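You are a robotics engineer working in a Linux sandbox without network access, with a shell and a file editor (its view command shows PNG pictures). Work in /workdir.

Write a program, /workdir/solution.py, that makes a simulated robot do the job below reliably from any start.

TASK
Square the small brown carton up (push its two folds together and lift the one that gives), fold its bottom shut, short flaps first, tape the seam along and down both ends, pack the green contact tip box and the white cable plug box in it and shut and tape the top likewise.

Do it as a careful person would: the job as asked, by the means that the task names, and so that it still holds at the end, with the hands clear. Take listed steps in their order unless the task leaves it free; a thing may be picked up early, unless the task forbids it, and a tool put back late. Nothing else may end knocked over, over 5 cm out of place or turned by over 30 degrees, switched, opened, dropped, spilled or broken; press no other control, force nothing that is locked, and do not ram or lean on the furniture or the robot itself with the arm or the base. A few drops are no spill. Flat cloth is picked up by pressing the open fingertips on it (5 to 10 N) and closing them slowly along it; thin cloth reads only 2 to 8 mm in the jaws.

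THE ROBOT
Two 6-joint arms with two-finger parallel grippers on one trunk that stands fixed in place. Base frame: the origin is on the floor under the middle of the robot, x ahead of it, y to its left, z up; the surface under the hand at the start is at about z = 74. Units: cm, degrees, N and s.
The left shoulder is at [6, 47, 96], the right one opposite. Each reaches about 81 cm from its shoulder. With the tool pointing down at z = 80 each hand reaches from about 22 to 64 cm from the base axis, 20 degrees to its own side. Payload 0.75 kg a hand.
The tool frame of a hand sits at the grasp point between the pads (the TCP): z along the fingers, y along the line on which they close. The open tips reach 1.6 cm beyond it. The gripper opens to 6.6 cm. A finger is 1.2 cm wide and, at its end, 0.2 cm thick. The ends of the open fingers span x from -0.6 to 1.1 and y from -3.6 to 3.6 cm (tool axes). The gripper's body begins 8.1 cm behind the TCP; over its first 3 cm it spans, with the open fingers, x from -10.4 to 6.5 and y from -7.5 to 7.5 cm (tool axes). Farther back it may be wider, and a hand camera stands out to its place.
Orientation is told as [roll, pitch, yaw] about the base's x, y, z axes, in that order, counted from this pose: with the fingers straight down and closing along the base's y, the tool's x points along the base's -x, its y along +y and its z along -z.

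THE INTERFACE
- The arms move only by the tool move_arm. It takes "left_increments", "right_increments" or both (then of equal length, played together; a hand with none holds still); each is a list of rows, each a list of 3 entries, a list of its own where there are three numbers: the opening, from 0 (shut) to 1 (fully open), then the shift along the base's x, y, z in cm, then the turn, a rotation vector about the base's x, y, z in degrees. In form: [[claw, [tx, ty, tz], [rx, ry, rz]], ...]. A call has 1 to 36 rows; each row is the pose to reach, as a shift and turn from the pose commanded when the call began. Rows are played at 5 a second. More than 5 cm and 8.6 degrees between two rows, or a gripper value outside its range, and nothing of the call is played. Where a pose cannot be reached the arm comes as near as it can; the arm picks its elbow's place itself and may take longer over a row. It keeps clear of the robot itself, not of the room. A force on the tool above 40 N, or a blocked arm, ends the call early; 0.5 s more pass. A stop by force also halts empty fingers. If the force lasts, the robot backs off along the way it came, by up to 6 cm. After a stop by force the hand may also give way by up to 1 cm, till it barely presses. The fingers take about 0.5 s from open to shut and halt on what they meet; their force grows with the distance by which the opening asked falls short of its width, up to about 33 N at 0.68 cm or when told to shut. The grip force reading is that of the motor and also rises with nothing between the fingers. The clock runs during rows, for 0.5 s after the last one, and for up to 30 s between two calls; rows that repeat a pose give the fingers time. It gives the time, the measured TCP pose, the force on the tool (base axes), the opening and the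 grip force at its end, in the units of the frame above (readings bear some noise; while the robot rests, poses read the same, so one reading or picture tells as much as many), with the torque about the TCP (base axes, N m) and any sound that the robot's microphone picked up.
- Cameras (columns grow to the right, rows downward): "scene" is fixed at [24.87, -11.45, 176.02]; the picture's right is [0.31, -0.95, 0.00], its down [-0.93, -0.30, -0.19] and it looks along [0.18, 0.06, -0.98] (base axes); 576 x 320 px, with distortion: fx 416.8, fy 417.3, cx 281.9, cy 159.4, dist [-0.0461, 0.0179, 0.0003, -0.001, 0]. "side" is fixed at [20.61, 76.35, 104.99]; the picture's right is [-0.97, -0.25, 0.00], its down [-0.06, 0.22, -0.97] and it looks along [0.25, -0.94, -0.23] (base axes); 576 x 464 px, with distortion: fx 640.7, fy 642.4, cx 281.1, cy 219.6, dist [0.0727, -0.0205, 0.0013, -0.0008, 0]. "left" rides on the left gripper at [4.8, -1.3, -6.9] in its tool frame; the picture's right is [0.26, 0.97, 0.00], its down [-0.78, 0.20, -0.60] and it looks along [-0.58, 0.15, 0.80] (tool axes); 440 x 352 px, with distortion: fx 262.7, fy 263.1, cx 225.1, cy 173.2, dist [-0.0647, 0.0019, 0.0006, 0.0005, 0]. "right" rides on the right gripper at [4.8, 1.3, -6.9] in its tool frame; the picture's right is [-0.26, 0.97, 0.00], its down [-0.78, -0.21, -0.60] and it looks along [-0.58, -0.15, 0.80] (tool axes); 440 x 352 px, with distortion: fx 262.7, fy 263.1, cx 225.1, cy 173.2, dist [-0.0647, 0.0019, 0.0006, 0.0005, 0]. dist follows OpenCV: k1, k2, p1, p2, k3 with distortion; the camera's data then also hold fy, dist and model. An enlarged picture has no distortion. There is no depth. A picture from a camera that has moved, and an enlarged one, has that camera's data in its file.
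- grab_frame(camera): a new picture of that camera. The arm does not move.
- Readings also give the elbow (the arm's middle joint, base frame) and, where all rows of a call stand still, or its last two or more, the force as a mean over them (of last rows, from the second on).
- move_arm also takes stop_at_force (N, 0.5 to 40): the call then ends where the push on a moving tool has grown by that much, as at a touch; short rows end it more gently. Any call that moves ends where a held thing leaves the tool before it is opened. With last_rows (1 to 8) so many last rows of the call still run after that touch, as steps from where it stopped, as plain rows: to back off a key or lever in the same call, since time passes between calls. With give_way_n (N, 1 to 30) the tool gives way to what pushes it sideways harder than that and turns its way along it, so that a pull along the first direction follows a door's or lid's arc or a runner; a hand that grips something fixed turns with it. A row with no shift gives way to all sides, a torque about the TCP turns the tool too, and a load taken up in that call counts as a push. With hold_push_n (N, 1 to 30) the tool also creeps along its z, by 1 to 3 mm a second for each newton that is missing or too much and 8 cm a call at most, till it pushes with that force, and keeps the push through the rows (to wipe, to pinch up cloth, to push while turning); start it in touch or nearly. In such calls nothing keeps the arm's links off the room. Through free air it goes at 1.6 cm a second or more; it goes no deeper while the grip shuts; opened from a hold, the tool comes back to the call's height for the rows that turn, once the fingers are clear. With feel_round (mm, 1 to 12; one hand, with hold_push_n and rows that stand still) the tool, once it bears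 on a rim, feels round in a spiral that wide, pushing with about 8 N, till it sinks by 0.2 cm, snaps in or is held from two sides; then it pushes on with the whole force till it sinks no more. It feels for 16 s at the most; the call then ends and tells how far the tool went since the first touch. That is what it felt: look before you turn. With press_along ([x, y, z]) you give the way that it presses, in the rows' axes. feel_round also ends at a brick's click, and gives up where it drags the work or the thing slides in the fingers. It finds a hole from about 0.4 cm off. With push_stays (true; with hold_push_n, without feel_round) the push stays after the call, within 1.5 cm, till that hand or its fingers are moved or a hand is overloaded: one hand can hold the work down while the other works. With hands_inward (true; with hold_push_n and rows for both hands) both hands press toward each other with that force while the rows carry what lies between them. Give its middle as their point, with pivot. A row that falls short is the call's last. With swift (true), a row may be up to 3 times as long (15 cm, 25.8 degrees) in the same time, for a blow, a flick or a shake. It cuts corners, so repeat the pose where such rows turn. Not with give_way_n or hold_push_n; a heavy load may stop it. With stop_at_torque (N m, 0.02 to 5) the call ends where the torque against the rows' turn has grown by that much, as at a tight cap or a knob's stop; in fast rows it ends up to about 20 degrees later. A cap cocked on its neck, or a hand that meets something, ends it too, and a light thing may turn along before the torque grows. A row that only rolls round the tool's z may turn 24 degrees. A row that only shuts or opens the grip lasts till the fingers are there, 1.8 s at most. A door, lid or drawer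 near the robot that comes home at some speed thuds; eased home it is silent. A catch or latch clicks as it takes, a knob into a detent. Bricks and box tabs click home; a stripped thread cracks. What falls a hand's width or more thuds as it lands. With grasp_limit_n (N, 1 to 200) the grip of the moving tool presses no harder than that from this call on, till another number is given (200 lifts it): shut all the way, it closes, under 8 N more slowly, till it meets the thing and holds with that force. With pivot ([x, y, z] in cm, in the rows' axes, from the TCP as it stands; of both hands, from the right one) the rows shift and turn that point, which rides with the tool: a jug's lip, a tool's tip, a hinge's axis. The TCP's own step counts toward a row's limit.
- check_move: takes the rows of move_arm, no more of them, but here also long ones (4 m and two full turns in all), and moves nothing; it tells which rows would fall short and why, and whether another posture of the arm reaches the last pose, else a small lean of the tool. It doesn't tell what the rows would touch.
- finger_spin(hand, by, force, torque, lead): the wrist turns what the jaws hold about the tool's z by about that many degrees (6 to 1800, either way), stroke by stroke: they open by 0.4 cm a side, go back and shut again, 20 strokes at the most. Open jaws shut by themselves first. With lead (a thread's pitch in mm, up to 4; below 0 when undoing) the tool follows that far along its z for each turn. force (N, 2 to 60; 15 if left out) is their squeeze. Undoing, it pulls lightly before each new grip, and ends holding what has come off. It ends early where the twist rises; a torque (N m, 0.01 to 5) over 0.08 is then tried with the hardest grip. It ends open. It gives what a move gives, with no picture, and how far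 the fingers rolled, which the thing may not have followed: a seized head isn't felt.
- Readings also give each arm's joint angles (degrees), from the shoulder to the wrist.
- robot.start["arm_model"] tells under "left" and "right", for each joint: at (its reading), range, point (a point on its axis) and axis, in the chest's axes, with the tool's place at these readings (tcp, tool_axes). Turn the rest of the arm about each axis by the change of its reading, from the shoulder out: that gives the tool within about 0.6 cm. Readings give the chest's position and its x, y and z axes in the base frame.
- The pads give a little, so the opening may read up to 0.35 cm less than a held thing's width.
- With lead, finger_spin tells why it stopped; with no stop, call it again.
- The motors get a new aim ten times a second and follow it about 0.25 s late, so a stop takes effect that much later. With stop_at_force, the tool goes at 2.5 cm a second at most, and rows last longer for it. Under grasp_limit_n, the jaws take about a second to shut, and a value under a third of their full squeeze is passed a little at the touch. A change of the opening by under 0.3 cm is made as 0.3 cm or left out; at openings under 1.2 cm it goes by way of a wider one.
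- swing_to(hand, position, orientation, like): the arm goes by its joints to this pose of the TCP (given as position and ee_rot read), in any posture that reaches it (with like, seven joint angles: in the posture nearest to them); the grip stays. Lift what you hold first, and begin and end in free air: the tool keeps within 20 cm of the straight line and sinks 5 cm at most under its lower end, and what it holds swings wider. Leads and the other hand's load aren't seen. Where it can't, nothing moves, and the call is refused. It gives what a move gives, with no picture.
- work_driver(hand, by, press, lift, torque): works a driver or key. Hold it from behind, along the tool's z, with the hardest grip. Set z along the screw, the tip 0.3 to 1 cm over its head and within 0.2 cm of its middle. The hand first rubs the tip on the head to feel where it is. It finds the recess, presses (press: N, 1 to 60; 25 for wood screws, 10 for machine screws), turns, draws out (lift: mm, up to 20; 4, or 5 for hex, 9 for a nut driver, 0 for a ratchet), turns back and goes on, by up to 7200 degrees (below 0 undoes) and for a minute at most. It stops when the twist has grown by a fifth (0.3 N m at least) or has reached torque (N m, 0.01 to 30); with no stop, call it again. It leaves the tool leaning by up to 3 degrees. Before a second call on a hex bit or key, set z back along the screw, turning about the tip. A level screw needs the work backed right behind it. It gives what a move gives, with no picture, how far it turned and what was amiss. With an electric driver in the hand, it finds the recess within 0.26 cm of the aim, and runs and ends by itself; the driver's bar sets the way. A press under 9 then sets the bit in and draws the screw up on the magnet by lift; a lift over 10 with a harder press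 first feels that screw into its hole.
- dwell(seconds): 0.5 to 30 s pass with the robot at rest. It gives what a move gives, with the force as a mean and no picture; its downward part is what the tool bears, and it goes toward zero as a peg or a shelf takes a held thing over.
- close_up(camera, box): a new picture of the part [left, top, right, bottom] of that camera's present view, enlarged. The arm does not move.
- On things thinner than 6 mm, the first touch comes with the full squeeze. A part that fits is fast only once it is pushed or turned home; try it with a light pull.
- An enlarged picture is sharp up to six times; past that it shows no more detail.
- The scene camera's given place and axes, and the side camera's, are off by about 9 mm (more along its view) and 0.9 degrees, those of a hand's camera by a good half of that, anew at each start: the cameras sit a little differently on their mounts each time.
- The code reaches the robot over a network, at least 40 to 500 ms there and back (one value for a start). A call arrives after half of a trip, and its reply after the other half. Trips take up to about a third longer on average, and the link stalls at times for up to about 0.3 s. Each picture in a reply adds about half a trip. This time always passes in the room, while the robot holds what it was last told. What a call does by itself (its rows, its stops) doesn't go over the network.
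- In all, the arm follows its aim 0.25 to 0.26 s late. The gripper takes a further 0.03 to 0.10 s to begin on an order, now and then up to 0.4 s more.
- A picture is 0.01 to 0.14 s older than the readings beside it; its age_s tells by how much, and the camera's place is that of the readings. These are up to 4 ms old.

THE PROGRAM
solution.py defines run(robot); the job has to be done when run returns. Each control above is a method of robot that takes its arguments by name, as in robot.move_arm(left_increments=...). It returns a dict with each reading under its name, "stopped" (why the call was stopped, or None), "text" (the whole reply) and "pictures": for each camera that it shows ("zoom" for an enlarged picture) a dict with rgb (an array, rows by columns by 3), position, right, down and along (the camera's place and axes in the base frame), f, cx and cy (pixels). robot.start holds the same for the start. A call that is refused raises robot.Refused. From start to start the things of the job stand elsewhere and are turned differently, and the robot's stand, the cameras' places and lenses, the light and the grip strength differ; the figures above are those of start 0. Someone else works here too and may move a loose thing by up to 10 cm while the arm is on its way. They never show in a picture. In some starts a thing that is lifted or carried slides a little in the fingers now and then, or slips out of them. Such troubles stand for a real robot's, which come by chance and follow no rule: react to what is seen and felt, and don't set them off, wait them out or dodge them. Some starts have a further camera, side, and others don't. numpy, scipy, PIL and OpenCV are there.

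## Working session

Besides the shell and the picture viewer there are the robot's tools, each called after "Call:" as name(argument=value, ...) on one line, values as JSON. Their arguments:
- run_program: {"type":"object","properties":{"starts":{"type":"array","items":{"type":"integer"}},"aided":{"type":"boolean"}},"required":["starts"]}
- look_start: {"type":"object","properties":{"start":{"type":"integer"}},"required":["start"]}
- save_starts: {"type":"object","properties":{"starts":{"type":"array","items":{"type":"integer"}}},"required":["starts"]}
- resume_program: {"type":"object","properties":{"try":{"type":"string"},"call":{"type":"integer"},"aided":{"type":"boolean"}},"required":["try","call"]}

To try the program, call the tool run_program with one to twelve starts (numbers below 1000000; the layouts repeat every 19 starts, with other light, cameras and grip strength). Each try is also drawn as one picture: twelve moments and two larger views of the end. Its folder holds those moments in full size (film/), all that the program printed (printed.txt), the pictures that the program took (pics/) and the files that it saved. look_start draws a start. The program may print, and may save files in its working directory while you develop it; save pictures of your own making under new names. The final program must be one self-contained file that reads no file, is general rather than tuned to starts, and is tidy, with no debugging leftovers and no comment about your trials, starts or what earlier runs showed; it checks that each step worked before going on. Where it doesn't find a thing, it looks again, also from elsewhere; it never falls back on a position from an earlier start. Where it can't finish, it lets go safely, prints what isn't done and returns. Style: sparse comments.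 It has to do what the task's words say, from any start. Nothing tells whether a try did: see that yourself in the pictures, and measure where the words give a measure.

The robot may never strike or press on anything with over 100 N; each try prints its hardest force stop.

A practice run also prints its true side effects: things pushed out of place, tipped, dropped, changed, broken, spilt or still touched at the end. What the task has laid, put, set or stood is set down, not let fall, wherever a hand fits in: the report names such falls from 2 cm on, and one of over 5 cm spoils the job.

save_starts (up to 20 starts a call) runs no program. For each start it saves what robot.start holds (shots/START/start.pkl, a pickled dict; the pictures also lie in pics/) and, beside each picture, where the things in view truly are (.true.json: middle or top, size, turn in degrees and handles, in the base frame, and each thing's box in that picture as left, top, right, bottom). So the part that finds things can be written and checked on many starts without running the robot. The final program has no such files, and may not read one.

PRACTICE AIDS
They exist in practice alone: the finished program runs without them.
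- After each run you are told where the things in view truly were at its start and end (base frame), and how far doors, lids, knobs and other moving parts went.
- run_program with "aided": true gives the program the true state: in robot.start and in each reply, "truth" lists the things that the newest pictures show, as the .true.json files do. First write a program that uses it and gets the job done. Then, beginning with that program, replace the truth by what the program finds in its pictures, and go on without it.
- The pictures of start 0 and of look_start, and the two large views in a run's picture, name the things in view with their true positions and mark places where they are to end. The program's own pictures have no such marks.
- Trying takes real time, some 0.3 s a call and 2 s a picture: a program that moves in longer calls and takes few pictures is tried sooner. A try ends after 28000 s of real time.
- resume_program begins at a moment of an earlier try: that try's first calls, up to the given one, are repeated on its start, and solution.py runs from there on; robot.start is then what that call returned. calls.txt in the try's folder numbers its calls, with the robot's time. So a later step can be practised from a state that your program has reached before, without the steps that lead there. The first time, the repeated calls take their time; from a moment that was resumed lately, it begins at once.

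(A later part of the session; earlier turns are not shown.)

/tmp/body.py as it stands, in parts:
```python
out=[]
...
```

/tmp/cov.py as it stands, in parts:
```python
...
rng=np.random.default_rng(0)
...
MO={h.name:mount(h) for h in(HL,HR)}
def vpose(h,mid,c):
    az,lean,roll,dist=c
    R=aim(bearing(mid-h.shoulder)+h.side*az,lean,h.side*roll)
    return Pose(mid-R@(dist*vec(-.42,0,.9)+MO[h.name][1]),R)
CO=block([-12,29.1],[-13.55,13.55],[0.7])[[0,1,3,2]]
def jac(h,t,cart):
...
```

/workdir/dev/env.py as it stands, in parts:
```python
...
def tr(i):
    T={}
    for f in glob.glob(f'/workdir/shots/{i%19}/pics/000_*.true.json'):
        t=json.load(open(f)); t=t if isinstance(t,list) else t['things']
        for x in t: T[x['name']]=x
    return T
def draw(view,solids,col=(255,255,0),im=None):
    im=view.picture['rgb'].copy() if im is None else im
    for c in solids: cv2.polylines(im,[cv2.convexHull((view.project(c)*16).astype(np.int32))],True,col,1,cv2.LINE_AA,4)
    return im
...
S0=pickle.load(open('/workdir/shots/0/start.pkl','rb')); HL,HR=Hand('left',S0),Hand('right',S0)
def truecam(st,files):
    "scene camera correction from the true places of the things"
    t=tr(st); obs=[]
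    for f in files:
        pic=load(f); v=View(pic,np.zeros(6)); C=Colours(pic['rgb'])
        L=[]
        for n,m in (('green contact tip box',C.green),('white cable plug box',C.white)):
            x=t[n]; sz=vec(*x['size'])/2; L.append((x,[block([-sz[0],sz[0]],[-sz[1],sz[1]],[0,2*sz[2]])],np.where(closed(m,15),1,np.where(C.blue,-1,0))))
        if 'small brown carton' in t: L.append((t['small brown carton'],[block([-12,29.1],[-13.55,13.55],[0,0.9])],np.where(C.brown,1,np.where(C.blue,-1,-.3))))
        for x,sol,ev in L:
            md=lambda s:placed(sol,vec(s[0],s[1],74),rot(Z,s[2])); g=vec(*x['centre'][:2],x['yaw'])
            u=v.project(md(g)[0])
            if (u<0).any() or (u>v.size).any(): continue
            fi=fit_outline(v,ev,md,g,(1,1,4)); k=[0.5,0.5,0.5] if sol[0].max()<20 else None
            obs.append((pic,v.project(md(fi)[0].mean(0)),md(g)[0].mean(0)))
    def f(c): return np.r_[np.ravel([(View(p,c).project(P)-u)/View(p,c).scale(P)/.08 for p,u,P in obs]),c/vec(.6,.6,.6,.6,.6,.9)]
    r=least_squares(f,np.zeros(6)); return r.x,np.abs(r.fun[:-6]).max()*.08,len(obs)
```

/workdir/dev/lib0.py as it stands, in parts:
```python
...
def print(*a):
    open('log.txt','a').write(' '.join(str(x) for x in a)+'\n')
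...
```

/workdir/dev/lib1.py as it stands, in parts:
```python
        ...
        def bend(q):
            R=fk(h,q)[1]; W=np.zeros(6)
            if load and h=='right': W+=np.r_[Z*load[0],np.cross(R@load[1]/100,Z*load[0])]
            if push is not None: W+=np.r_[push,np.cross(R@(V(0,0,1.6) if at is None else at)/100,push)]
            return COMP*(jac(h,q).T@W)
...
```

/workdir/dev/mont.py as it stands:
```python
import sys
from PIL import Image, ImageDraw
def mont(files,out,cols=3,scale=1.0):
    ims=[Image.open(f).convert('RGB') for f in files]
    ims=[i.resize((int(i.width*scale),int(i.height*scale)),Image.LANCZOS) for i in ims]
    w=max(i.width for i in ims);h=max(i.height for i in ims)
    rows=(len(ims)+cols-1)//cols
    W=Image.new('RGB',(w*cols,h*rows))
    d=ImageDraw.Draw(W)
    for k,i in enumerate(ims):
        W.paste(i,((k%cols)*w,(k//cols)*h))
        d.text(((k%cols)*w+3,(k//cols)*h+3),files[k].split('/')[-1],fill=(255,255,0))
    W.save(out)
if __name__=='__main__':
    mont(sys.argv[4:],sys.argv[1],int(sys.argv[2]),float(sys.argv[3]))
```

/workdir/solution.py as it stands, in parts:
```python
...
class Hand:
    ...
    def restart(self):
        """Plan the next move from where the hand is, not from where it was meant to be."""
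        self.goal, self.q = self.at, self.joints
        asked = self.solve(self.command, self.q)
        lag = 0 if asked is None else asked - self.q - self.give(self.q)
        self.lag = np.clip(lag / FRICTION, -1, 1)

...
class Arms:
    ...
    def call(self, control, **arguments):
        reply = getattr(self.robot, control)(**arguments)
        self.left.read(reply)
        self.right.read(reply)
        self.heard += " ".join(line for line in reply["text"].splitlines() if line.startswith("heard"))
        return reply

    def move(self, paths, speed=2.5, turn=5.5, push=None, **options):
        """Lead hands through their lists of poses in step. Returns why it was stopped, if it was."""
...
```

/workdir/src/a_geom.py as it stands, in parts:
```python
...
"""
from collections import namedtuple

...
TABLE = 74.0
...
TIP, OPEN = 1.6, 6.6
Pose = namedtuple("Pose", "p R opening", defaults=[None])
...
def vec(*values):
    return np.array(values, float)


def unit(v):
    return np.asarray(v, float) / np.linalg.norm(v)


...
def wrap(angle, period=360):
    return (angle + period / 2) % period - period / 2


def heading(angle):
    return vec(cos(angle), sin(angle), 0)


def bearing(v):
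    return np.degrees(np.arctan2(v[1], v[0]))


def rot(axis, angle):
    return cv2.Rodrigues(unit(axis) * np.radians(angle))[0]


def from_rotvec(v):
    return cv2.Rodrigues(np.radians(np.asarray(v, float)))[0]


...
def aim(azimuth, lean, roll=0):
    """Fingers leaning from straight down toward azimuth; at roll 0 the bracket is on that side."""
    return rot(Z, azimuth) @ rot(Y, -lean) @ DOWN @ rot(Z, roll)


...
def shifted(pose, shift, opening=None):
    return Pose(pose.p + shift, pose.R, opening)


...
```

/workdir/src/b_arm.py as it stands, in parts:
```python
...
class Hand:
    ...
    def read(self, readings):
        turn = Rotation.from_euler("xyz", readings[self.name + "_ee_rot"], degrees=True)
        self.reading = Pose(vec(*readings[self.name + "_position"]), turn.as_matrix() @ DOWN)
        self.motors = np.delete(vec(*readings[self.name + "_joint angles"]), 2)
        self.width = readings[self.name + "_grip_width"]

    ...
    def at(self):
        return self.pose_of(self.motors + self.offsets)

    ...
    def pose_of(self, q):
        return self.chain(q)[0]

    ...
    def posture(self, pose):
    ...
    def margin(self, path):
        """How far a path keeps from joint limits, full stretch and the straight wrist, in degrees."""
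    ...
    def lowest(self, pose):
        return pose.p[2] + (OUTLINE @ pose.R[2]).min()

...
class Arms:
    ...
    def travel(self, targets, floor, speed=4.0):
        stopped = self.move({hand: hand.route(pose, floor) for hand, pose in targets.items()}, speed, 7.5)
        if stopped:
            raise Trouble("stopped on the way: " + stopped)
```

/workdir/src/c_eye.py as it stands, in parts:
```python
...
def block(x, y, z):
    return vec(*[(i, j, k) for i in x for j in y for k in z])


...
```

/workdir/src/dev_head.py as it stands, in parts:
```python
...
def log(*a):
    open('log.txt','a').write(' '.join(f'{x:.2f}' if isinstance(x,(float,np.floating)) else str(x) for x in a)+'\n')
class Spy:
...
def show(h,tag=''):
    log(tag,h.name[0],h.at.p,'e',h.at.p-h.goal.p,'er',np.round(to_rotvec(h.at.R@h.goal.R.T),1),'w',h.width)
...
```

```bash
cd /workdir; cat > /tmp/l.py <<'E'
exec(open('/workdir/dev/env.py').read())
for i in range(19):
    T=tr(i); f=lambda n:(np.r_[T[n]['centre'][:2],T[n].get('yaw',0)] if n in T else None)
    print(i,f('small brown carton'),f('small brown carton back wall'),f('green contact tip box'),f('white cable plug box'),f('red tape gun'))
E
python3 /tmp/l.py; cat dev/lay.py | head -40
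```

```text
0 [ 46.1  -7.1 -90. ] [ 46.3 -24.1   0. ] [40.8 17.8 77. ] [ 56.5  21.  -20. ] None
1 None [ 53.5 -25.    0. ] [46.7 13.8 57. ] [58.4 14.1 93. ] None
2 None [ 44.9 -43.7   0. ] [ 36.7  11.3 149. ] [56.5 13.4 59. ] [ 47.9 -60.8 -24. ]
3 None [ 53.6 -33.8   0. ] [ 48.6  15.7 107. ] [ 63.1   6.2 -92. ] None
4 [  42.5  -26.7 -103. ] [ 38.8 -43.3   0. ] [ 38.2   9.6 139. ] [ 54.9   1.2 -30. ] None
5 None [ 51. -33.   0.] [ 41.3  15.6 108. ] [ 55.7   9.4 -78. ] None
6 [  52.7  -16.5 -105. ] [ 48.3 -32.9   0. ] [ 38.6  15.8 153. ] [  54.5   16.6 -166. ] None
7 None [ 47.  -29.2   0. ] [42.8 25.3  3. ] [ 55.4  13.8 111. ] [ 53.2 -48.1  10. ]
8 [ 48.9 -16.8 -89. ] [ 49.2 -33.7   0. ] [ 37.9  17.2 162. ] [54.4 11.9 53. ] [ 46.5 -58.    9. ]
9 None [ 51.1 -30.    0. ] [40.5 10.5 66. ] [ 58.4  18.2 133. ] None
10 [  49.6  -15.4 -103. ] [ 45.8 -32.    0. ] [36.6  8.1 41. ] [ 55.5   4.6 -23. ] None
11 [ 36.2  -7.4 -84. ] [ 37.9 -24.3   0. ] [ 37.4  21.5 102. ] [  49.2   14.2 -141. ] None
12 [ 39.8 -21.4 -73. ] [ 44.7 -37.7   0. ] [ 36.1   9.2 115. ] [  51.3   10.4 -111. ] None
13 [ 49.5 -30.1 -82. ] [ 51.9 -46.9   0. ] [  37.1   -3.1 -113. ] [ 55.    2.5 -81. ] [ 48.5 -68.5  -7. ]
14 [ 49.6 -18.6 -81. ] [ 52.3 -35.3   0. ] [  44.    16.5 -127. ] [58.8 11.3 82. ] [ 51.3 -61.6  18. ]
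15 None [ 46. -43.   0.] [ 41.9  11.4 -32. ] [  56.7    5.6 -138. ] None
16 None [ 35.2 -39.5   0. ] [  30.8    4.5 -165. ] [  47.7    4.1 -125. ] None
17 [ 50.1 -22.5 -84. ] [ 51.9 -39.4   0. ] [  42.6   16.6 -147. ] [57.3  8.2 55. ] [ 52.  -57.3 -10. ]
18 [ 45.6 -22.7 -98. ] [ 43.2 -39.5   0. ] [39.2  6.  23. ] [  55.3   14.1 -105. ] None
import glob
exec(open('/workdir/dev/off.py').read())
ims=[]
for i in range(19):
    p=load(f'shots/{i}/pics/000_scene.png')
    im=ortho(p,V(50,-15,74),-Y,X,130,70,3.4).copy()
    px=lambda x,y:(int((65-(y+15))*3.4),int((35-(x-50))*3.4))
    for x in range(20,81,10):
        for y in range(-70,51,10): cv2.circle(im,px(x,y),3 if (x,y)==(40,0) else 1,(255,255,255) if (x,y)!=(40,0) else (255,0,0),-1)
    cv2.putText(im,str(i),(5,20),0,.7,(255,255,0),2); ims.append(im)
    print(i,np.round(p['position']).astype(int),round(p['f']),'side' if glob.glob(f'shots/{i}/pics/000_side.png') else '',end=' | ')
ims.append(ims[0]*0)
cv2.imwrite('m1.png',np.vstack([np.hstack(ims[k:k+4]) for k in range(0,20,4)])[...,::-1])
```

```bash
cd /workdir; cat >> dev/env.py <<'E'
def flat(T):
    "front wall centre and yaw of the flat carton from truth"
    n='small brown carton'
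    if n in T: return vec(*T[n]['centre'][:2],T[n]['yaw'])
    ax=[T[k]['axis'] for k in (n+' back bottom flap',) if k in T]+[[-T[k]['axis'][1],T[k]['axis'][0]] for k in (n+' back wall',) if k in T]
    yaw=bearing(np.mean([a[:2] for a in ax],0)); return vec(*(vec(*T[n+' back wall']['centre'])-17*heading(yaw))[:2],yaw)
E
python3 - <<'E'
s=open('/tmp/cov.py').read()
s=s[:s.index('CO=block')]+'''
def rect(a,b,c,z): return block([a,b],[-c,c],[z])[[0,1,3,2]]
OB=[rect(-12,29.1,13.55,.7),rect(-5,5,2.5,2),rect(-6.2,6.2,2.7,2.5)]
def jac(h,t,lay):
    q=h.posture(t); M,m=MO[h.name]; out=[]
    for k,(CO,cart) in enumerate(zip(OB,lay)):
        pts=[]
        for i in range(4):
            a,b=CO[i],CO[(i+1)%4]
            for u in np.linspace(.08,.92,5 if k==0 else 2): pts.append((a+(b-a)*u,unit(b-a)))
        def proj(x,P):
            T=h.pose_of(q+x[:6]); A=T.R@from_rotvec(x[6:9])@M; c=T.p+T.R@(m+x[9:12])
            W=P@rot(Z,cart[2]+x[14]).T+vec(cart[0]+x[12],cart[1]+x[13],74); l=(W-c)@A; return 262*l[:,:2]/np.maximum(l[:,2:],1)+[225,173]
        P=np.array([p for p,_ in pts]); D=np.array([d for _,d in pts]); u=proj(np.zeros(15),P); d=proj(np.zeros(15),P+D)-u
        n=d[:,::-1]*[1,-1]; n/=np.linalg.norm(n,axis=1)[:,None]
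        ok=(u[:,0]>5)&(u[:,0]<435)&(u[:,1]>5)&(u[:,1]<345)&((u[:,1]<100)|(np.abs(u[:,0]-225)<85))
        J=(np.array([((proj(e*.01,P)-u)*n).sum(1)/.01 for e in np.eye(15)]).T)[ok]/.7
        F=np.zeros((len(J),33)); o=0 if h is HL else 12; F[:,o:o+12]=J[:,:12]; F[:,24+3*k:27+3*k]=J[:,12:]; out.append(F)
    F=np.vstack(out); return F.T@F
lay=[]
for i in range(19):
    T=tr(i); lay.append([flat(T)]+[vec(*T[n]['centre'][:2],T[n]['yaw']) for n in ('green contact tip box','white cable plug box')])
def mid(h,l):
    c=vec(*l[0][:2],74); a=heading(l[0][2])
    return c+8.5*a if h is HR else (c-12*a+vec(*l[1][:2],74)+vec(*l[2][:2],74))/3
cands=[]
for h in (HL,HR):
  n=0
  while n<130:
    c=(round(rng.uniform(-120,120)/10)*10,round(rng.uniform(0,65)/5)*5,round(rng.uniform(-180,180)/15)*15,int(rng.choice([28,34])))
    bad=0
    for l in lay:
        m=mid(h,l); t=vpose(h,m,c); bad+=not(h.margin([t])>6 and h.lowest(t)>88 and t.p[0]<m[0]+6 and t.p[0]>22)
        if bad>1: break
    if bad<=1: cands.append((h.name,c)); n+=1
L=[0,3,8,11,13,16]
H={}
for k,(n,c) in enumerate(cands):
    h=HL if n=='left' else HR
    H[k]=[jac(h,vpose(h,mid(h,lay[i]),c),lay[i]) if h.posture(vpose(h,mid(h,lay[i]),c)) is not None else 0 for i in L]
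pr=np.diag(1/np.r_[[.6,.5,.5,2,1.5,2,.35,.35,.35,.3,.3,.3]*2,[50]*9]**2)
'''+s[s.index('E=[]'):].replace('(3,27)','(3,33)').replace('mids[0]','mid(h,lay[0])')
open('/tmp/cov.py','w').write(s)
E
time python3 /tmp/cov.py
```

```text
('left', (0, 15, -60, 28)) rms3d 0.881 [ 29.  16.  99.   3.  50. -71.] [0.6  0.38 0.44 0.67 0.68 1.92 0.6  0.5  0.5  2.   1.5  2.  ]
('right', (10, 40, -150, 28)) rms3d 0.582 [ 28.   5. 121.  40.  20. 156.] [0.47 0.37 0.44 0.52 0.66 0.99 0.49 0.42 0.44 1.21 0.77 1.39]
('left', (-60, 55, -120, 34)) rms3d 0.429 [ 77.  19. 110. -57.  75.   7.] [0.34 0.26 0.31 0.07 0.2  0.46 0.48 0.42 0.44 1.2  0.75 1.29]
('right', (-60, 0, -150, 28)) rms3d 0.321 [ 30.  37.  60.   0.  82. -98.] [0.24 0.25 0.31 0.07 0.19 0.46 0.38 0.33 0.4  0.3  0.29 0.59]
('right', (-30, 50, -120, 34)) rms3d 0.243 [ 59. -10. 142. -75.  38. -10.] [0.19 0.25 0.31 0.07 0.19 0.44 0.23 0.31 0.27 0.09 0.08 0.43]
('left', (20, 55, -135, 34)) rms3d 0.184 [  5.   4. 129.  83.  41. 108.] [0.16 0.16 0.22 0.03 0.13 0.4  0.15 0.31 0.27 0.08 0.08 0.42]
('right', (30, 55, 165, 34)) rms3d 0.146 [ 10.  -5. 137.  79.  45.  48.] [0.12 0.16 0.22 0.03 0.13 0.4  0.13 0.22 0.18 0.07 0.06 0.38]
('left', (-20, 35, -75, 34)) rms3d 0.119 [ 38. -10. 135. -30.  24. -31.] [0.1  0.11 0.13 0.03 0.09 0.37 0.08 0.22 0.18 0.07 0.05 0.38]
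('right', (-90, 45, -135, 34)) rms3d 0.099 [ 68.  36.  66. -39. 101. -15.] [0.09 0.11 0.13 0.03 0.09 0.37 0.08 0.12 0.1  0.04 0.05 0.37]
('left', (50, 25, 0, 34)) rms3d 0.089 [  7.  19.  97.  28.  63. -93.] [0.07 0.1  0.11 0.02 0.06 0.36 0.07 0.12 0.09 0.04 0.05 0.37]
('right', (90, 45, 120, 34)) rms3d 0.082 [ 4. 35. 73. 36. 99. -7.] [0.06 0.1  0.11 0.02 0.06 0.36 0.07 0.1  0.08 0.04 0.05 0.36]
('left', (-50, 45, 165, 34)) rms3d 0.075 [ 66.  22.  88. -48.  67. -98.] [0.06 0.09 0.09 0.02 0.05 0.36 0.06 0.1  0.08 0.04 0.05 0.36]
('left', (60, 50, 165, 28)) rms3d 0.07 [10. 25. 99. 56. 67. 48.] [0.06 0.07 0.08 0.02 0.04 0.36 0.05 0.1  0.08 0.04 0.05 0.36]
('right', (-40, 40, 105, 34)) rms3d 0.067 [  72.   22.   94.  -45.   60. -159.] [0.05 0.07 0.08 0.02 0.04 0.36 0.05 0.09 0.07 0.03 0.04 0.36]
real	0m9.813s
user	0m9.931s
sys	0m0.047s
```

```bash
cd /workdir; cat > src/c_eye.py <<'E'
# ---------------------------------------------------------------- seeing

def block(x, y, z):
    return vec(*[(i, j, k) for i in x for j in y for k in z])


def stand(corners, place):
    """Corners of a thing that stands on the table at x, y and yaw."""
    return corners @ rot(Z, place[2]).T + vec(place[0], place[1], TABLE)


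class View:
    """A picture and the place of the camera that took it."""

    def __init__(self, picture):
        self.rgb = picture["rgb"]
        self.axes = np.column_stack([picture[k] for k in ("right", "down", "along")])
        self.position = vec(*picture["position"])
        self.focal = vec(picture["f"], picture.get("fy") or picture["f"])
        self.middle = vec(picture["cx"], picture["cy"])
        self.bend = np.zeros(5) if picture.get("dist") is None else vec(*picture["dist"])
        self.size = self.rgb.shape[1::-1]

    @cached_property
    def colours(self):
        return Colours(self.rgb)

    def moved(self, R, position):
        view = copy(self)
        view.axes, view.position = R @ self.axes, position
        return view

    def slopes_of(self, points):
        local = (points - self.position) @ self.axes
        return local[..., :2] / np.maximum(local[..., 2:], 1)

    def slopes_at(self, pixels):
        flat = (pixels - self.middle) / self.focal
        return cv2.undistortPoints(flat.reshape(-1, 1, 2), np.eye(3), self.bend).reshape(flat.shape)

    def project(self, points):
        flat = self.slopes_of(points)
        r2 = np.minimum((flat ** 2).sum(axis=-1, keepdims=True), 2)
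        return self.middle + self.focal * flat * (1 + self.bend[0] * r2 + self.bend[1] * r2 ** 2)

    def scale(self, point):
        return self.focal[0] / max((point - self.position) @ self.axes[:, 2], 1)

    def from_above(self, height):
        """Colours of the picture laid out on a level plane, four pixels to the cm, and each pixel's place."""
        x, y = np.meshgrid(np.arange(10, 90, 0.25), np.arange(-95, 60, 0.25), indexing="ij")
        places = np.dstack([x, y, np.full_like(x, height)])
        return Colours(sample(self.rgb, self.project(places))), places

    def fill(self, solids):
        """Mask of convex solids, each given by its corners."""
        mask = np.zeros(self.size[::-1], np.uint8)
        for corners in solids:
            cv2.fillConvexPoly(mask, cv2.convexHull((self.project(corners) * 16).astype(np.int32)), 1, shift=4)
        return mask > 0

    def outside(self, corners, slopes):
        """How far rays pass outside a convex solid's outline, as angles in radians."""
        seen = self.slopes_of(corners)
        hull = seen[cv2.convexHull(seen.astype(np.float32), returnPoints=False)[:, 0]]
        sides = np.roll(hull, -1, axis=0) - hull
        normals = sides[:, ::-1] * vec(1, -1) / np.linalg.norm(sides, axis=1, keepdims=True)
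        return (slopes @ normals.T - (hull * normals).sum(axis=1)).max(axis=1)

    def rim(self, colour, solids, slack, count=60):
        """Rays to where a thing of that colour, near these solids, borders on the table."""
        scale = self.scale(solids[0].mean(axis=0))
        core = self.fill(solids)
        near = cv2.distanceTransform((~core).astype(np.uint8), cv2.DIST_L2, 3) < slack * scale
        parts = [part for part in blobs(closed(getattr(self.colours, colour), 5))
                 if (part & core).any() and near[part].mean() > 0.7 and part.sum() > 6 * scale ** 2]
        steps = np.linspace(-4, 4, 17)
        found = [np.zeros((0, 2))]
        for part in parts:
            line = max(cv2.findContours(part.astype(np.uint8), cv2.RETR_EXTERNAL, cv2.CHAIN_APPROX_NONE)[0], key=len)
            line = line[:, 0].astype(float)
            out = (np.roll(line, -4, axis=0) - np.roll(line, 4, axis=0))[:, ::-1] * vec(-1, 1)
            out /= np.linalg.norm(out, axis=1, keepdims=True) + 1e-9
            across = line[:, None] + steps[:, None] * out[:, None]
            hues = sample(self.colours.hue, across)
            contrast = np.median(self.colours.hue[part], axis=0) - hues[:, -1]
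            share = np.einsum("nsc,nc->ns", hues - hues[:, -1:], contrast) / ((contrast ** 2).sum(axis=1)[:, None] + 1e-9)
            crossing = np.clip(2 * np.maximum.accumulate(share[:, ::-1], axis=1) - 0.5, 0, 1).sum(axis=1) / 2
            on_table = sample(self.colours.table.astype(np.float32), across[:, -1:])[:, 0] > 0.9
            found.append((line + (4.25 - crossing)[:, None] * out)[on_table & (crossing > 1) & (crossing < 7.5)])
        found = np.vstack(found)
        return self.slopes_at(found[::len(found) // count + 1]) if len(found) > 15 else np.zeros((0, 2))


def sample(image, pixels):
    return cv2.remap(image, pixels.astype(np.float32), None, cv2.INTER_LINEAR)


class Colours:
    def __init__(self, rgb):
        smooth = cv2.GaussianBlur(rgb.astype(np.float32), (0, 0), 0.8)
        r, g, b = cv2.split(smooth)
        warmth = (r - b) / (r + b + 20)
        redness = (r - g) / (r + g + 20)
        self.hue = smooth / (r + g + b + 10)[..., None]
        self.light = np.maximum(np.maximum(r, g), b)
        self.green = (g - np.maximum(r, b)) / (g + 20) > 0.08
        self.blue = (warmth < -0.11) & (b > g)
        self.red = (redness > 0.18) & (g - b < 0.22 * (r - g))
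        self.orange = (warmth > 0.37) & (redness > 0.1) & ~self.red
        self.brown = (warmth > 0.09) & (warmth < 0.4) & (redness > 0.02) & ~self.red
        grey = (np.abs(warmth) < 0.11) & ~self.green
        table_light, table_warmth = (150, -0.25) if self.blue.sum() < 500 else \
            (np.median(self.light[self.blue]), np.median(warmth[self.blue]))
        self.table = self.blue & (warmth < 0.75 * table_warmth)
        self.white = grey & (self.light > min(0.95 * table_light, 215))
        self.dark = grey & (self.light < 0.75 * table_light)


def blobs(mask, clean=3):
    """Masks of the connected parts, largest first."""
    mask = cv2.morphologyEx(mask.astype(np.uint8), cv2.MORPH_OPEN, np.ones((clean, clean), np.uint8))
    _, labels, stats, _ = cv2.connectedComponentsWithStats(mask)
    return [labels == 1 + i for i in np.argsort(-stats[1:, cv2.CC_STAT_AREA])[:20]]


def closed(mask, size):
    disc = cv2.getStructuringElement(cv2.MORPH_ELLIPSE, (size, size))
    return cv2.morphologyEx(mask.astype(np.uint8), cv2.MORPH_CLOSE, disc) > 0


def robust_fit(misses, start):
    """Least squares that trusts large misses less and less."""
    for loss, width in (("soft_l1", 3), ("cauchy", 3), ("cauchy", 1)):
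        start = least_squares(misses, start, loss=loss, f_scale=width, diff_step=None, max_nfev=20, ftol=1e-4).x
    return start


Thing = namedtuple("Thing", "name colour corners")
FLAT = Thing("flat carton", "brown", block([-12, 29.1], [-13.55, 13.55], [0, 0.9]))
GREEN_BOX = Thing("green contact tip box", "green", block([-5, 5], [-2.5, 2.5], [0, 3.5]))
WHITE_BOX = Thing("white cable plug box", "white", block([-6.25, 6.25], [-2.75, 2.75], [0, 4.5]))


def spot(view, thing):
    """Rough x, y and yaw of a thing on the table, from the patch of its colour and size."""
    size = np.ptp(thing.corners, axis=0)
    colours, places = view.from_above(TABLE + 0.6 * size[2])
    best, best_miss = None, 1.0
    for part in blobs(closed(getattr(colours, thing.colour), 7), 5):
        centre, sides, angle = cv2.minAreaRect(places[part][:, :2].astype(np.float32))
        around = (cv2.dilate(part.astype(np.uint8), np.ones((13, 13), np.uint8)) > 0) & ~part
        miss = np.abs(np.sort(sides)[::-1] - size[:2] - 0.25 * size[2]).max() / 4 + 0.8 * (1 - colours.blue[around].mean())
        if miss < best_miss:
            yaw = wrap(angle + 90 * (sides[1] > sides[0]) + 90, 180) - 90
            best, best_miss = vec(*(centre - thing.corners.mean(axis=0)[0] * heading(yaw)[:2]), yaw), miss
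    return best


class Eyes:
    """The cameras, placed where they truly are."""

    def __init__(self, arms):
        self.arms = arms
        self.corrections = {name: np.zeros(6) for name in ("left", "right", "scene")}

    def shoot(self, camera, box=None):
        """A view as the robot reports it, with the joints of the arm that carries the camera."""
        if box is None:
            picture = self.arms.call("grab_frame", camera=camera)["pictures"][camera]
        else:
            picture = self.arms.call("close_up", camera=camera, box=box)["pictures"]["zoom"]
        view, hand = View(picture), getattr(self.arms, camera, None)
        if hand is None:
            return camera, view, None
        tool = hand.reading
        return camera, view.moved(tool.R.T, (view.position - tool.p) @ tool.R), hand.motors

    def place(self, shot):
        camera, view, motors = shot
        correction = self.corrections[camera]
        view = view.moved(from_rotvec(correction[:3]), view.position + correction[3:])
        if motors is None:
            return view
        hand = getattr(self.arms, camera)
        tool = hand.pose_of(motors + hand.offsets)
        return view.moved(tool.R, tool.p + tool.R @ view.position)

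    def frame(self, whole, points, border):
        """Box of the overhead picture round these points."""
        pixels = whole.project(points)
        border *= whole.scale(points.mean(axis=0))
        low, high = np.clip([pixels.min(axis=0) - border, pixels.max(axis=0) + border], 0, whole.size)
        return [int(v) for v in (*low, *high)]

    def calibrate(self, shots, places):
        """Joint offsets, camera mounts and the things' places that explain all outlines at once."""
        things = list(places)
        spread = np.concatenate([[0.6, 0.5, 0.5, 2, 1.5, 2] * 2, [0.35, 0.35, 0.35, 0.3, 0.3, 0.3] * 2,
                                 [0.55, 0.55, 0.55, 0.5, 0.5, 0.9]])

        def apply(x):
            self.arms.left.offsets, self.arms.right.offsets = x[:6], x[6:12]
            self.corrections = dict(zip(self.corrections, x[12:30].reshape(3, 6)))
            return [stand(thing.corners, place) for thing, place in zip(things, x[30:].reshape(-1, 3))]

        def misses(x):
            solids, found = apply(x), [x[:30] / spread]
            for shot, rims in zip(shots, seen):
                view = self.place(shot)
                found += [view.outside(solid, rim) * (view.position[2] - TABLE + 20) / 0.2
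                          for solid, rim in zip(solids, rims) if len(rim)]
            return np.concatenate(found)

        x = np.concatenate([np.zeros(30), *places.values()])
        for slack in (5, 1.5):
            solids = apply(x)
            seen = [[self.place(shot).rim(thing.colour, [solid], slack, 50 if thing is FLAT else 20)
                     for thing, solid in zip(things, solids)] for shot in shots]
            x = robust_fit(misses, x)
        return np.abs(misses(x)[30:]), x, seen


E
sed -i 's/^from collections import namedtuple/from collections import namedtuple\nfrom copy import copy\nfrom functools import cached_property/' src/a_geom.py
python3 - <<'E'
s=open('/workdir/src/c_eye.py').read()
s=s.replace('''Thing = namedtuple("Thing", "name colour corners")
''','''class Thing:
    def __init__(self, name, colour, corners):
        self.name, self.colour, self.corners = name, colour, corners


''').replace(', diff_step=None','')
open('/workdir/src/c_eye.py','w').write(s)
s=open('/workdir/src/dev_head.py').read()
s=s[:s.index('REC=[]')]
open('/workdir/src/dev_head.py','w').write(s)
s=open('/workdir/dev/env.py').read()
s=s[:s.index('def truecam')]+s[s.index('def flat(T)'):]
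s=s.replace("view.picture['rgb']","view.rgb")
open('/workdir/dev/env.py','w').write(s)
E
cat > dev/build.sh <<'E'
#!/bin/bash
# build.sh body.py -> solution.py
cd /workdir; cat src/[a-z]_*.py src/dev_head.py "$1" > solution.py; python3 -m py_compile solution.py && echo built
E
chmod +x dev/build.sh
cat > /tmp/body.py <<'E'
VIEWS={'left':[(-60,55,-120,34),(-50,45,165,34),(-20,35,-75,34),(0,15,-60,28),(50,25,0,34),(20,55,-135,34)],
 'right':[(-90,45,-135,34),(-30,50,-120,34),(-60,0,-150,28),(90,45,120,34),(30,55,165,34),(10,40,-150,28)]}
def home(h): return Pose(vec(24,-h.side*55,110),aim(0,10),OPEN)
def run(robot):
    D={'shots':[],'held':[]}
    try: run2(robot,D)
    except Exception as e:
        import traceback; log(traceback.format_exc())
    pickle.dump(D,open('cal.pkl','wb'))
def run2(robot,D):
    robot=Spy(robot); A=Arms(robot); E=Eyes(A); rng=np.random.default_rng(1)
    def keep(s): D['shots'].append((s[0],{k:v for k,v in s[1].__dict__.items() if k!='colours'},s[2])); return s
    A.travel({h:home(h) for h in (A.left,A.right)},95)
    shots=[keep(E.shoot('scene'))]; whole=E.place(shots[0]); T=things(robot.truth); D['truth']=robot.truth
    places={t:spot(whole,t) for t in (FLAT,GREEN_BOX,WHITE_BOX)}; D['places']=list(places.values()); log(D['places'])
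    shots=[keep(E.shoot('scene',E.frame(whole,stand(t.corners,p),4))) for t,p in places.items()]
    c=vec(*places[FLAT][:2],TABLE); a=heading(places[FLAT][2])
    mids={'right':c+8.5*a,'left':(c-12*a+vec(*places[GREEN_BOX][:2],TABLE)+vec(*places[WHITE_BOX][:2],TABLE))/3}
    for h in (A.left,A.right):
        for az,lean,roll,dist in VIEWS[h.name]:
            R=aim(bearing(mids[h.name]-h.shoulder)+h.side*az,lean,h.side*roll)
            t=Pose(mids[h.name]-R@(dist*vec(-.42,0,.9)+vec(4.8,0,-6.9)),R)
            if h.margin([t])<3: log('skip',az,lean,roll); continue
            A.travel({h:t},88); A.move({h:[t]*2}); show(h); shots.append(keep(E.shoot(h.name)))
        A.travel({h:home(h)},92)
    shots.append(keep(E.shoot('right'))); shots.pop()
    t0=time.time(); m,x,seen=E.calibrate(shots,places); log('fit',time.time()-t0,np.median(m),(m<2).mean(),len(m)); log(x[:30].reshape(5,6)); log(x[30:].reshape(3,3))
    for h in (A.left,A.right): h.restart()
    log({n:(T[n]['centre'],T[n].get('yaw')) for n in ('c','backW','green contact tip box','white cable plug box') if n in T})
    # truth check: hold the green box in each hand in many postures
    g=x[33:36]; h=A.left
    t=max([Pose(vec(*g[:2],76.3),aim(g[2]+k,0),OPEN) for k in (0,180)],key=lambda t:h.margin([shifted(t,Z*12),t])-abs(h.posture(t)[5])/20)
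    A.travel({h:shifted(t,Z*6,OPEN)},86); A.move({h:[t,t]},speed=1.2); show(h); A.move({h:[t._replace(opening=0)]*4}); show(h)
    def see(h,n):
        for cam in ('scene','side',h.name):
            robot.grab_frame(camera=cam); t=things(robot.truth)
            if n in t: D['held'].append((h.name,h.motors,t[n])); log('   box in tool',(t[n]['centre']-h.at.p)@h.at.R); return
    h.load=(2*Z,vec(0,0,0)); see(h,'green contact tip box'); n=0
    while n<12 and h.width>4:
        u=Pose(vec(rng.uniform(32,52),rng.uniform(-15,22),rng.uniform(92,102)),aim(rng.uniform(-120,10),rng.uniform(0,85),rng.choice([0,0,0,90,-90,180])))
        if h.margin([u])<10: continue
        A.travel({h:u},86); show(h); see(h,'green contact tip box'); n+=1
E
dev/build.sh /tmp/body.py
```

```text
built
```

Call:
run_program(starts=[0,11,8,13], aided=true)

```text
start 0: the program ran to its end; ended at 7 s after 2 calls; force stops 0; side effects: none; picture: runs/041_start0/film.png
truly, at the start (base frame, cm): small brown carton middle [46.1, -7.1, 74.2], turned -90.0 degrees; green contact tip box middle [40.8, 17.8, 75.7], turned 77.0 degrees; small brown carton inside top [41.7, -7.1, 82.8], turned -90.0 degrees; white cable plug box middle [56.5, 21.0, 76.2], turned -20.0 degrees; small brown carton left bottom flap middle [37.1, -3.7, 74.9], turned to 0.0 degrees (shut 90.0, open 0.0); small brown carton left wall middle [46.1, -3.6, 74.9], turned to 2.0 degrees (shut 90.0, open 0.0); small brown carton front bottom flap middle [36.8, -7.2, 74.2], turned to 0.0 degrees (shut 90.0, open 0.0); small brown carton back bottom flap middle [36.9, -24.2, 75.2], turned to 0.0 degrees (shut 90.0, open 0.0); small brown carton left top flap middle [55.1, -3.5, 74.9], turned to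 0.0 degrees (shut 90.0, open 0.0); folded orange t-shirt middle [51.0, 46.6, 76.9], turned -89.0 degrees; folded orange t-shirt middle [51.6, 45.8, 74.9], turned -91.0 degrees; small brown carton back wall middle [46.3, -24.1, 75.2], turned to 178.0 degrees (shut 90.0, open 0.0); small brown carton front top flap middle [55.5, -7.1, 74.2], turned to 0.0 degrees (shut 90.0, open 0.0)
truly, at the end (base frame, cm): small brown carton middle [46.1, -7.1, 74.2], turned -90.0 degrees; green contact tip box middle [40.8, 17.8, 75.7], turned 77.0 degrees; small brown carton inside top [41.7, -7.1, 82.8], turned -90.0 degrees; white cable plug box middle [56.5, 21.0, 76.2], turned -20.0 degrees; red tape gun middle [46.1, -54.4, 76.9], turned 8.0 degrees; folded orange t-shirt middle [51.0, 46.6, 76.9], turned -89.0 degrees
truly, parts that move: small brown carton left bottom flap turns from 90 (shut) to 0 (open) degrees: 0 at the start, 0 to 0 on the way, 0 at the end; small brown carton left wall turns from 90 (shut) to 0 (open) degrees: 2 at the start, 2 to 2 on the way, 2 at the end; small brown carton front bottom flap turns from 90 (shut) to 0 (open) degrees: 0 at the start, 0 to 0 on the way, 0 at the end; small brown carton back bottom flap turns from 90 (shut) to 0 (open) degrees: 0 at the start, 0 to 0 on the way, 0 at the end; small brown carton left top flap turns from 90 (shut) to 0 (open) degrees: 0 at the start, 0 to 0 on the way, 0 at the end; small brown carton back wall turns from 90 (shut) to 0 (open) degrees: 178 at the start, 178 to 178 on the way, 178 at the end; small brown carton front top flap turns from 90 (shut) to 0 (open) degrees: 0 at the start, 0 to 0 on the way, 0 at the end

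start 11: the program ran to its end; ended at 6 s after 2 calls; force stops 0; side effects: none; picture: runs/041_start11/film.png
truly, at the start (base frame, cm): small brown carton middle [36.2, -7.4, 74.2], turned -84.0 degrees; green contact tip box middle [37.4, 21.5, 75.7], turned 102.0 degrees; small brown carton inside top [31.7, -7.8, 82.8], turned -84.0 degrees; white cable plug box middle [49.2, 14.2, 76.2], turned -141.0 degrees; small brown carton back wall middle [37.9, -24.3, 75.2], turned to 178.0 degrees (shut 90.0, open 0.0); small brown carton back top flap middle [47.2, -23.4, 75.2], turned to 0.0 degrees (shut 90.0, open 0.0); small brown carton right wall middle [38.2, -27.8, 74.5], turned to 2.0 degrees (shut 90.0, open 0.0); small brown carton left wall middle [35.8, -3.9, 74.9], turned to 2.0 degrees (shut 90.0, open 0.0); small brown carton back bottom flap middle [28.5, -25.2, 75.2], turned to 0.0 degrees (shut 90.0, open 0.0); small brown carton front top flap middle [45.5, -6.5, 74.2], turned to 0.0 degrees (shut 90.0, open 0.0); small brown carton right top flap middle [47.2, -26.9, 74.5], turned to -0.0 degrees (shut 90.0, open 0.0); small brown carton left top flap middle [44.8, -3.0, 74.9], turned to 0.0 degrees (shut 90.0, open 0.0); small brown carton front bottom flap middle [26.8, -8.3, 74.2], turned to 0.0 degrees (shut 90.0, open 0.0); small brown carton right bottom flap middle [29.3, -28.7, 74.5], turned to -0.0 degrees (shut 90.0, open 0.0); small brown carton left bottom flap middle [26.9, -4.8, 74.9], turned to 0.0 degrees (shut 90.0, open 0.0); carton leaflet middle [71.0, -21.0, 87.3], turned -90.0 degrees
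truly, at the end (base frame, cm): small brown carton middle [36.2, -7.4, 74.2], turned -84.0 degrees; green contact tip box middle [37.4, 21.5, 75.7], turned 102.0 degrees; small brown carton inside top [31.7, -7.8, 82.8], turned -84.0 degrees; white cable plug box middle [49.2, 14.2, 76.2], turned -141.0 degrees; folded orange t-shirt middle [46.0, 46.6, 76.9], turned -89.0 degrees; red tape gun middle [45.1, -54.5, 76.9], turned 0.0 degrees; folded orange t-shirt middle [46.6, 45.8, 74.9], turned -91.0 degrees
truly, parts that move: small brown carton back wall turns from 90 (shut) to 0 (open) degrees: 178 at the start, 178 to 178 on the way, 178 at the end; small brown carton back top flap turns from 90 (shut) to 0 (open) degrees: 0 at the start, 0 to 0 on the way, 0 at the end; small brown carton right wall turns from 90 (shut) to 0 (open) degrees: 2 at the start, 2 to 2 on the way, 2 at the end; small brown carton left wall turns from 90 (shut) to 0 (open) degrees: 2 at the start, 2 to 2 on the way, 2 at the end; small brown carton back bottom flap turns from 90 (shut) to 0 (open) degrees: 0 at the start, 0 to 0 on the way, 0 at the end; small brown carton front top flap turns from 90 (shut) to 0 (open) degrees: 0 at the start, 0 to 0 on the way, 0 at the end; small brown carton right top flap turns from 90 (shut) to 0 (open) degrees: -0 at the start, -0 to -0 on the way, -0 at the end; small brown carton left top flap turns from 90 (shut) to 0 (open) degrees: 0 at the start, 0 to 0 on the way, 0 at the end

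start 8: the program ran to its end; ended at 7 s after 2 calls; force stops 0; side effects: none; picture: runs/041_start8/film.png
truly, at the start (base frame, cm): small brown carton middle [48.9, -16.8, 74.2], turned -89.0 degrees; green contact tip box middle [37.9, 17.2, 75.7], turned 162.0 degrees; small brown carton inside top [44.4, -16.9, 82.8], turned -89.0 degrees; white cable plug box middle [54.4, 11.9, 76.2], turned 53.0 degrees; small brown carton back bottom flap middle [39.8, -33.9, 75.2], turned to 0.0 degrees (shut 90.0, open 0.0); small brown carton front bottom flap middle [39.5, -16.9, 74.2], turned to 0.0 degrees (shut 90.0, open 0.0); small brown carton left bottom flap middle [39.8, -13.4, 74.9], turned to 0.0 degrees (shut 90.0, open 0.0); small brown carton back wall middle [49.2, -33.7, 75.2], turned to 178.0 degrees (shut 90.0, open 0.0); small brown carton left wall middle [48.8, -13.3, 74.9], turned to 2.0 degrees (shut 90.0, open 0.0); small brown carton back top flap middle [58.6, -33.6, 75.2], turned to 0.0 degrees (shut 90.0, open 0.0); small brown carton front top flap middle [58.3, -16.6, 74.2], turned to 0.0 degrees (shut 90.0, open 0.0); small brown carton left top flap middle [57.8, -13.1, 74.9], turned to 0.0 degrees (shut 90.0, open 0.0); red tape gun middle [46.5, -58.0, 76.9], turned 9.0 degrees; carton leaflet middle [78.9, -17.9, 87.3], turned -104.0 degrees
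truly, at the end (base frame, cm): small brown carton middle [48.9, -16.8, 74.2], turned -89.0 degrees; green contact tip box middle [37.9, 17.2, 75.7], turned 162.0 degrees; small brown carton inside top [44.4, -16.9, 82.8], turned -89.0 degrees; white cable plug box middle [54.4, 11.9, 76.2], turned 53.0 degrees; red tape gun middle [46.5, -58.0, 76.9], turned 9.0 degrees; small brown carton right bottom flap middle [40.3, -37.4, 74.5], turned to -0.0 degrees (shut 90.0, open 0.0); small brown carton back bottom flap middle [39.8, -33.9, 75.2], turned to 0.0 degrees (shut 90.0, open 0.0); folded orange t-shirt middle [51.0, 46.6, 76.9], turned -89.0 degrees
truly, parts that move: small brown carton back bottom flap turns from 90 (shut) to 0 (open) degrees: 0 at the start, 0 to 0 on the way, 0 at the end; small brown carton front bottom flap turns from 90 (shut) to 0 (open) degrees: 0 at the start, 0 to 0 on the way, 0 at the end; small brown carton left bottom flap turns from 90 (shut) to 0 (open) degrees: 0 at the start, 0 to 0 on the way, 0 at the end; small brown carton back wall turns from 90 (shut) to 0 (open) degrees: 178 at the start, 178 to 178 on the way, 178 at the end; small brown carton left wall turns from 90 (shut) to 0 (open) degrees: 2 at the start, 2 to 2 on the way, 2 at the end; small brown carton back top flap turns from 90 (shut) to 0 (open) degrees: 0 at the start, 0 to 0 on the way, 0 at the end; small brown carton front top flap turns from 90 (shut) to 0 (open) degrees: 0 at the start, 0 to 0 on the way, 0 at the end; small brown carton left top flap turns from 90 (shut) to 0 (open) degrees: 0 at the start, 0 to 0 on the way, 0 at the end

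start 13: the program ran to its end; ended at 4 s after 2 calls; force stops 0; side effects: none; picture: runs/041_start13/film.png
truly, at the start (base frame, cm): small brown carton middle [49.5, -30.1, 74.2], turned -82.0 degrees; green contact tip box middle [37.1, -3.1, 75.7], turned -113.0 degrees; small brown carton inside top [45.1, -30.7, 82.8], turned -82.0 degrees; white cable plug box middle [55.0, 2.5, 76.2], turned -81.0 degrees; small brown carton back bottom flap middle [42.6, -48.2, 75.2], turned to 0.0 degrees (shut 90.0, open 0.0); small brown carton right bottom flap middle [43.5, -51.6, 74.5], turned to -0.0 degrees (shut 90.0, open 0.0); small brown carton front bottom flap middle [40.2, -31.4, 74.2], turned to 0.0 degrees (shut 90.0, open 0.0); small brown carton back wall middle [51.9, -46.9, 75.2], turned to 178.0 degrees (shut 90.0, open 0.0); small brown carton left bottom flap middle [40.1, -27.9, 74.9], turned to 0.0 degrees (shut 90.0, open 0.0); small brown carton left wall middle [49.0, -26.6, 74.9], turned to 2.0 degrees (shut 90.0, open 0.0); folded orange t-shirt middle [51.0, 31.6, 76.9], turned -89.0 degrees; small brown carton back top flap middle [61.2, -45.6, 75.2], turned to 0.0 degrees (shut 90.0, open 0.0); folded orange t-shirt middle [51.6, 30.8, 74.9], turned -91.0 degrees; small brown carton front top flap middle [58.8, -28.7, 74.2], turned to 0.0 degrees (shut 90.0, open 0.0); small brown carton left top flap middle [57.9, -25.3, 74.9], turned to 0.0 degrees (shut 90.0, open 0.0); red tape gun middle [48.5, -68.5, 76.9], turned -7.0 degrees
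truly, at the end (base frame, cm): small brown carton middle [49.5, -30.1, 74.2], turned -82.0 degrees; green contact tip box middle [37.1, -3.1, 75.7], turned -113.0 degrees; small brown carton inside top [45.1, -30.7, 82.8], turned -82.0 degrees; white cable plug box middle [55.0, 2.5, 76.2], turned -81.0 degrees; small brown carton back bottom flap middle [42.6, -48.2, 75.2], turned to 0.0 degrees (shut 90.0, open 0.0); small brown carton right bottom flap middle [43.5, -51.6, 74.5], turned to -0.0 degrees (shut 90.0, open 0.0)
truly, parts that move: small brown carton back bottom flap turns from 90 (shut) to 0 (open) degrees: 0 at the start, 0 to 0 on the way, 0 at the end; small brown carton right bottom flap turns from 90 (shut) to 0 (open) degrees: -0 at the start, -0 to -0 on the way, -0 at the end; small brown carton front bottom flap turns from 90 (shut) to 0 (open) degrees: 0 at the start, 0 to 0 on the way, 0 at the end; small brown carton back wall turns from 90 (shut) to 0 (open) degrees: 178 at the start, 178 to 178 on the way, 178 at the end; small brown carton left bottom flap turns from 90 (shut) to 0 (open) degrees: 0 at the start, 0 to 0 on the way, 0 at the end; small brown carton left wall turns from 90 (shut) to 0 (open) degrees: 2 at the start, 2 to 2 on the way, 2 at the end; small brown carton back top flap turns from 90 (shut) to 0 (open) degrees: 0 at the start, 0 to 0 on the way, 0 at the end; small brown carton front top flap turns from 90 (shut) to 0 (open) degrees: 0 at the start, 0 to 0 on the way, 0 at the end
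```

```bash
cd /workdir; for s in 0 11 8 13; do tail -4 runs/041_start$s/log.txt | cut -c1-250; done; python3 dev/mont.py m1.png 2 1 runs/041_start*/pics/002_scene.png; ls runs/041_start0/pics
```

```text
    turn = Rotation.from_euler("xyz", readings[self.name + "_ee_rot"], degrees=True)
                                      ~~~~~~~~^^^^^^^^^^^^^^^^^^^^^^^
KeyError: 'left_ee_rot'

    turn = Rotation.from_euler("xyz", readings[self.name + "_ee_rot"], degrees=True)
                                      ~~~~~~~~^^^^^^^^^^^^^^^^^^^^^^^
KeyError: 'left_ee_rot'

    turn = Rotation.from_euler("xyz", readings[self.name + "_ee_rot"], degrees=True)
                                      ~~~~~~~~^^^^^^^^^^^^^^^^^^^^^^^
KeyError: 'left_ee_rot'

    turn = Rotation.from_euler("xyz", readings[self.name + "_ee_rot"], degrees=True)
                                      ~~~~~~~~^^^^^^^^^^^^^^^^^^^^^^^
KeyError: 'left_ee_rot'

000_left.json
000_left.png
000_right.json
000_right.png
000_scene.json
000_scene.png
000_side.json
000_side.png
003_scene.json
003_scene.png
```

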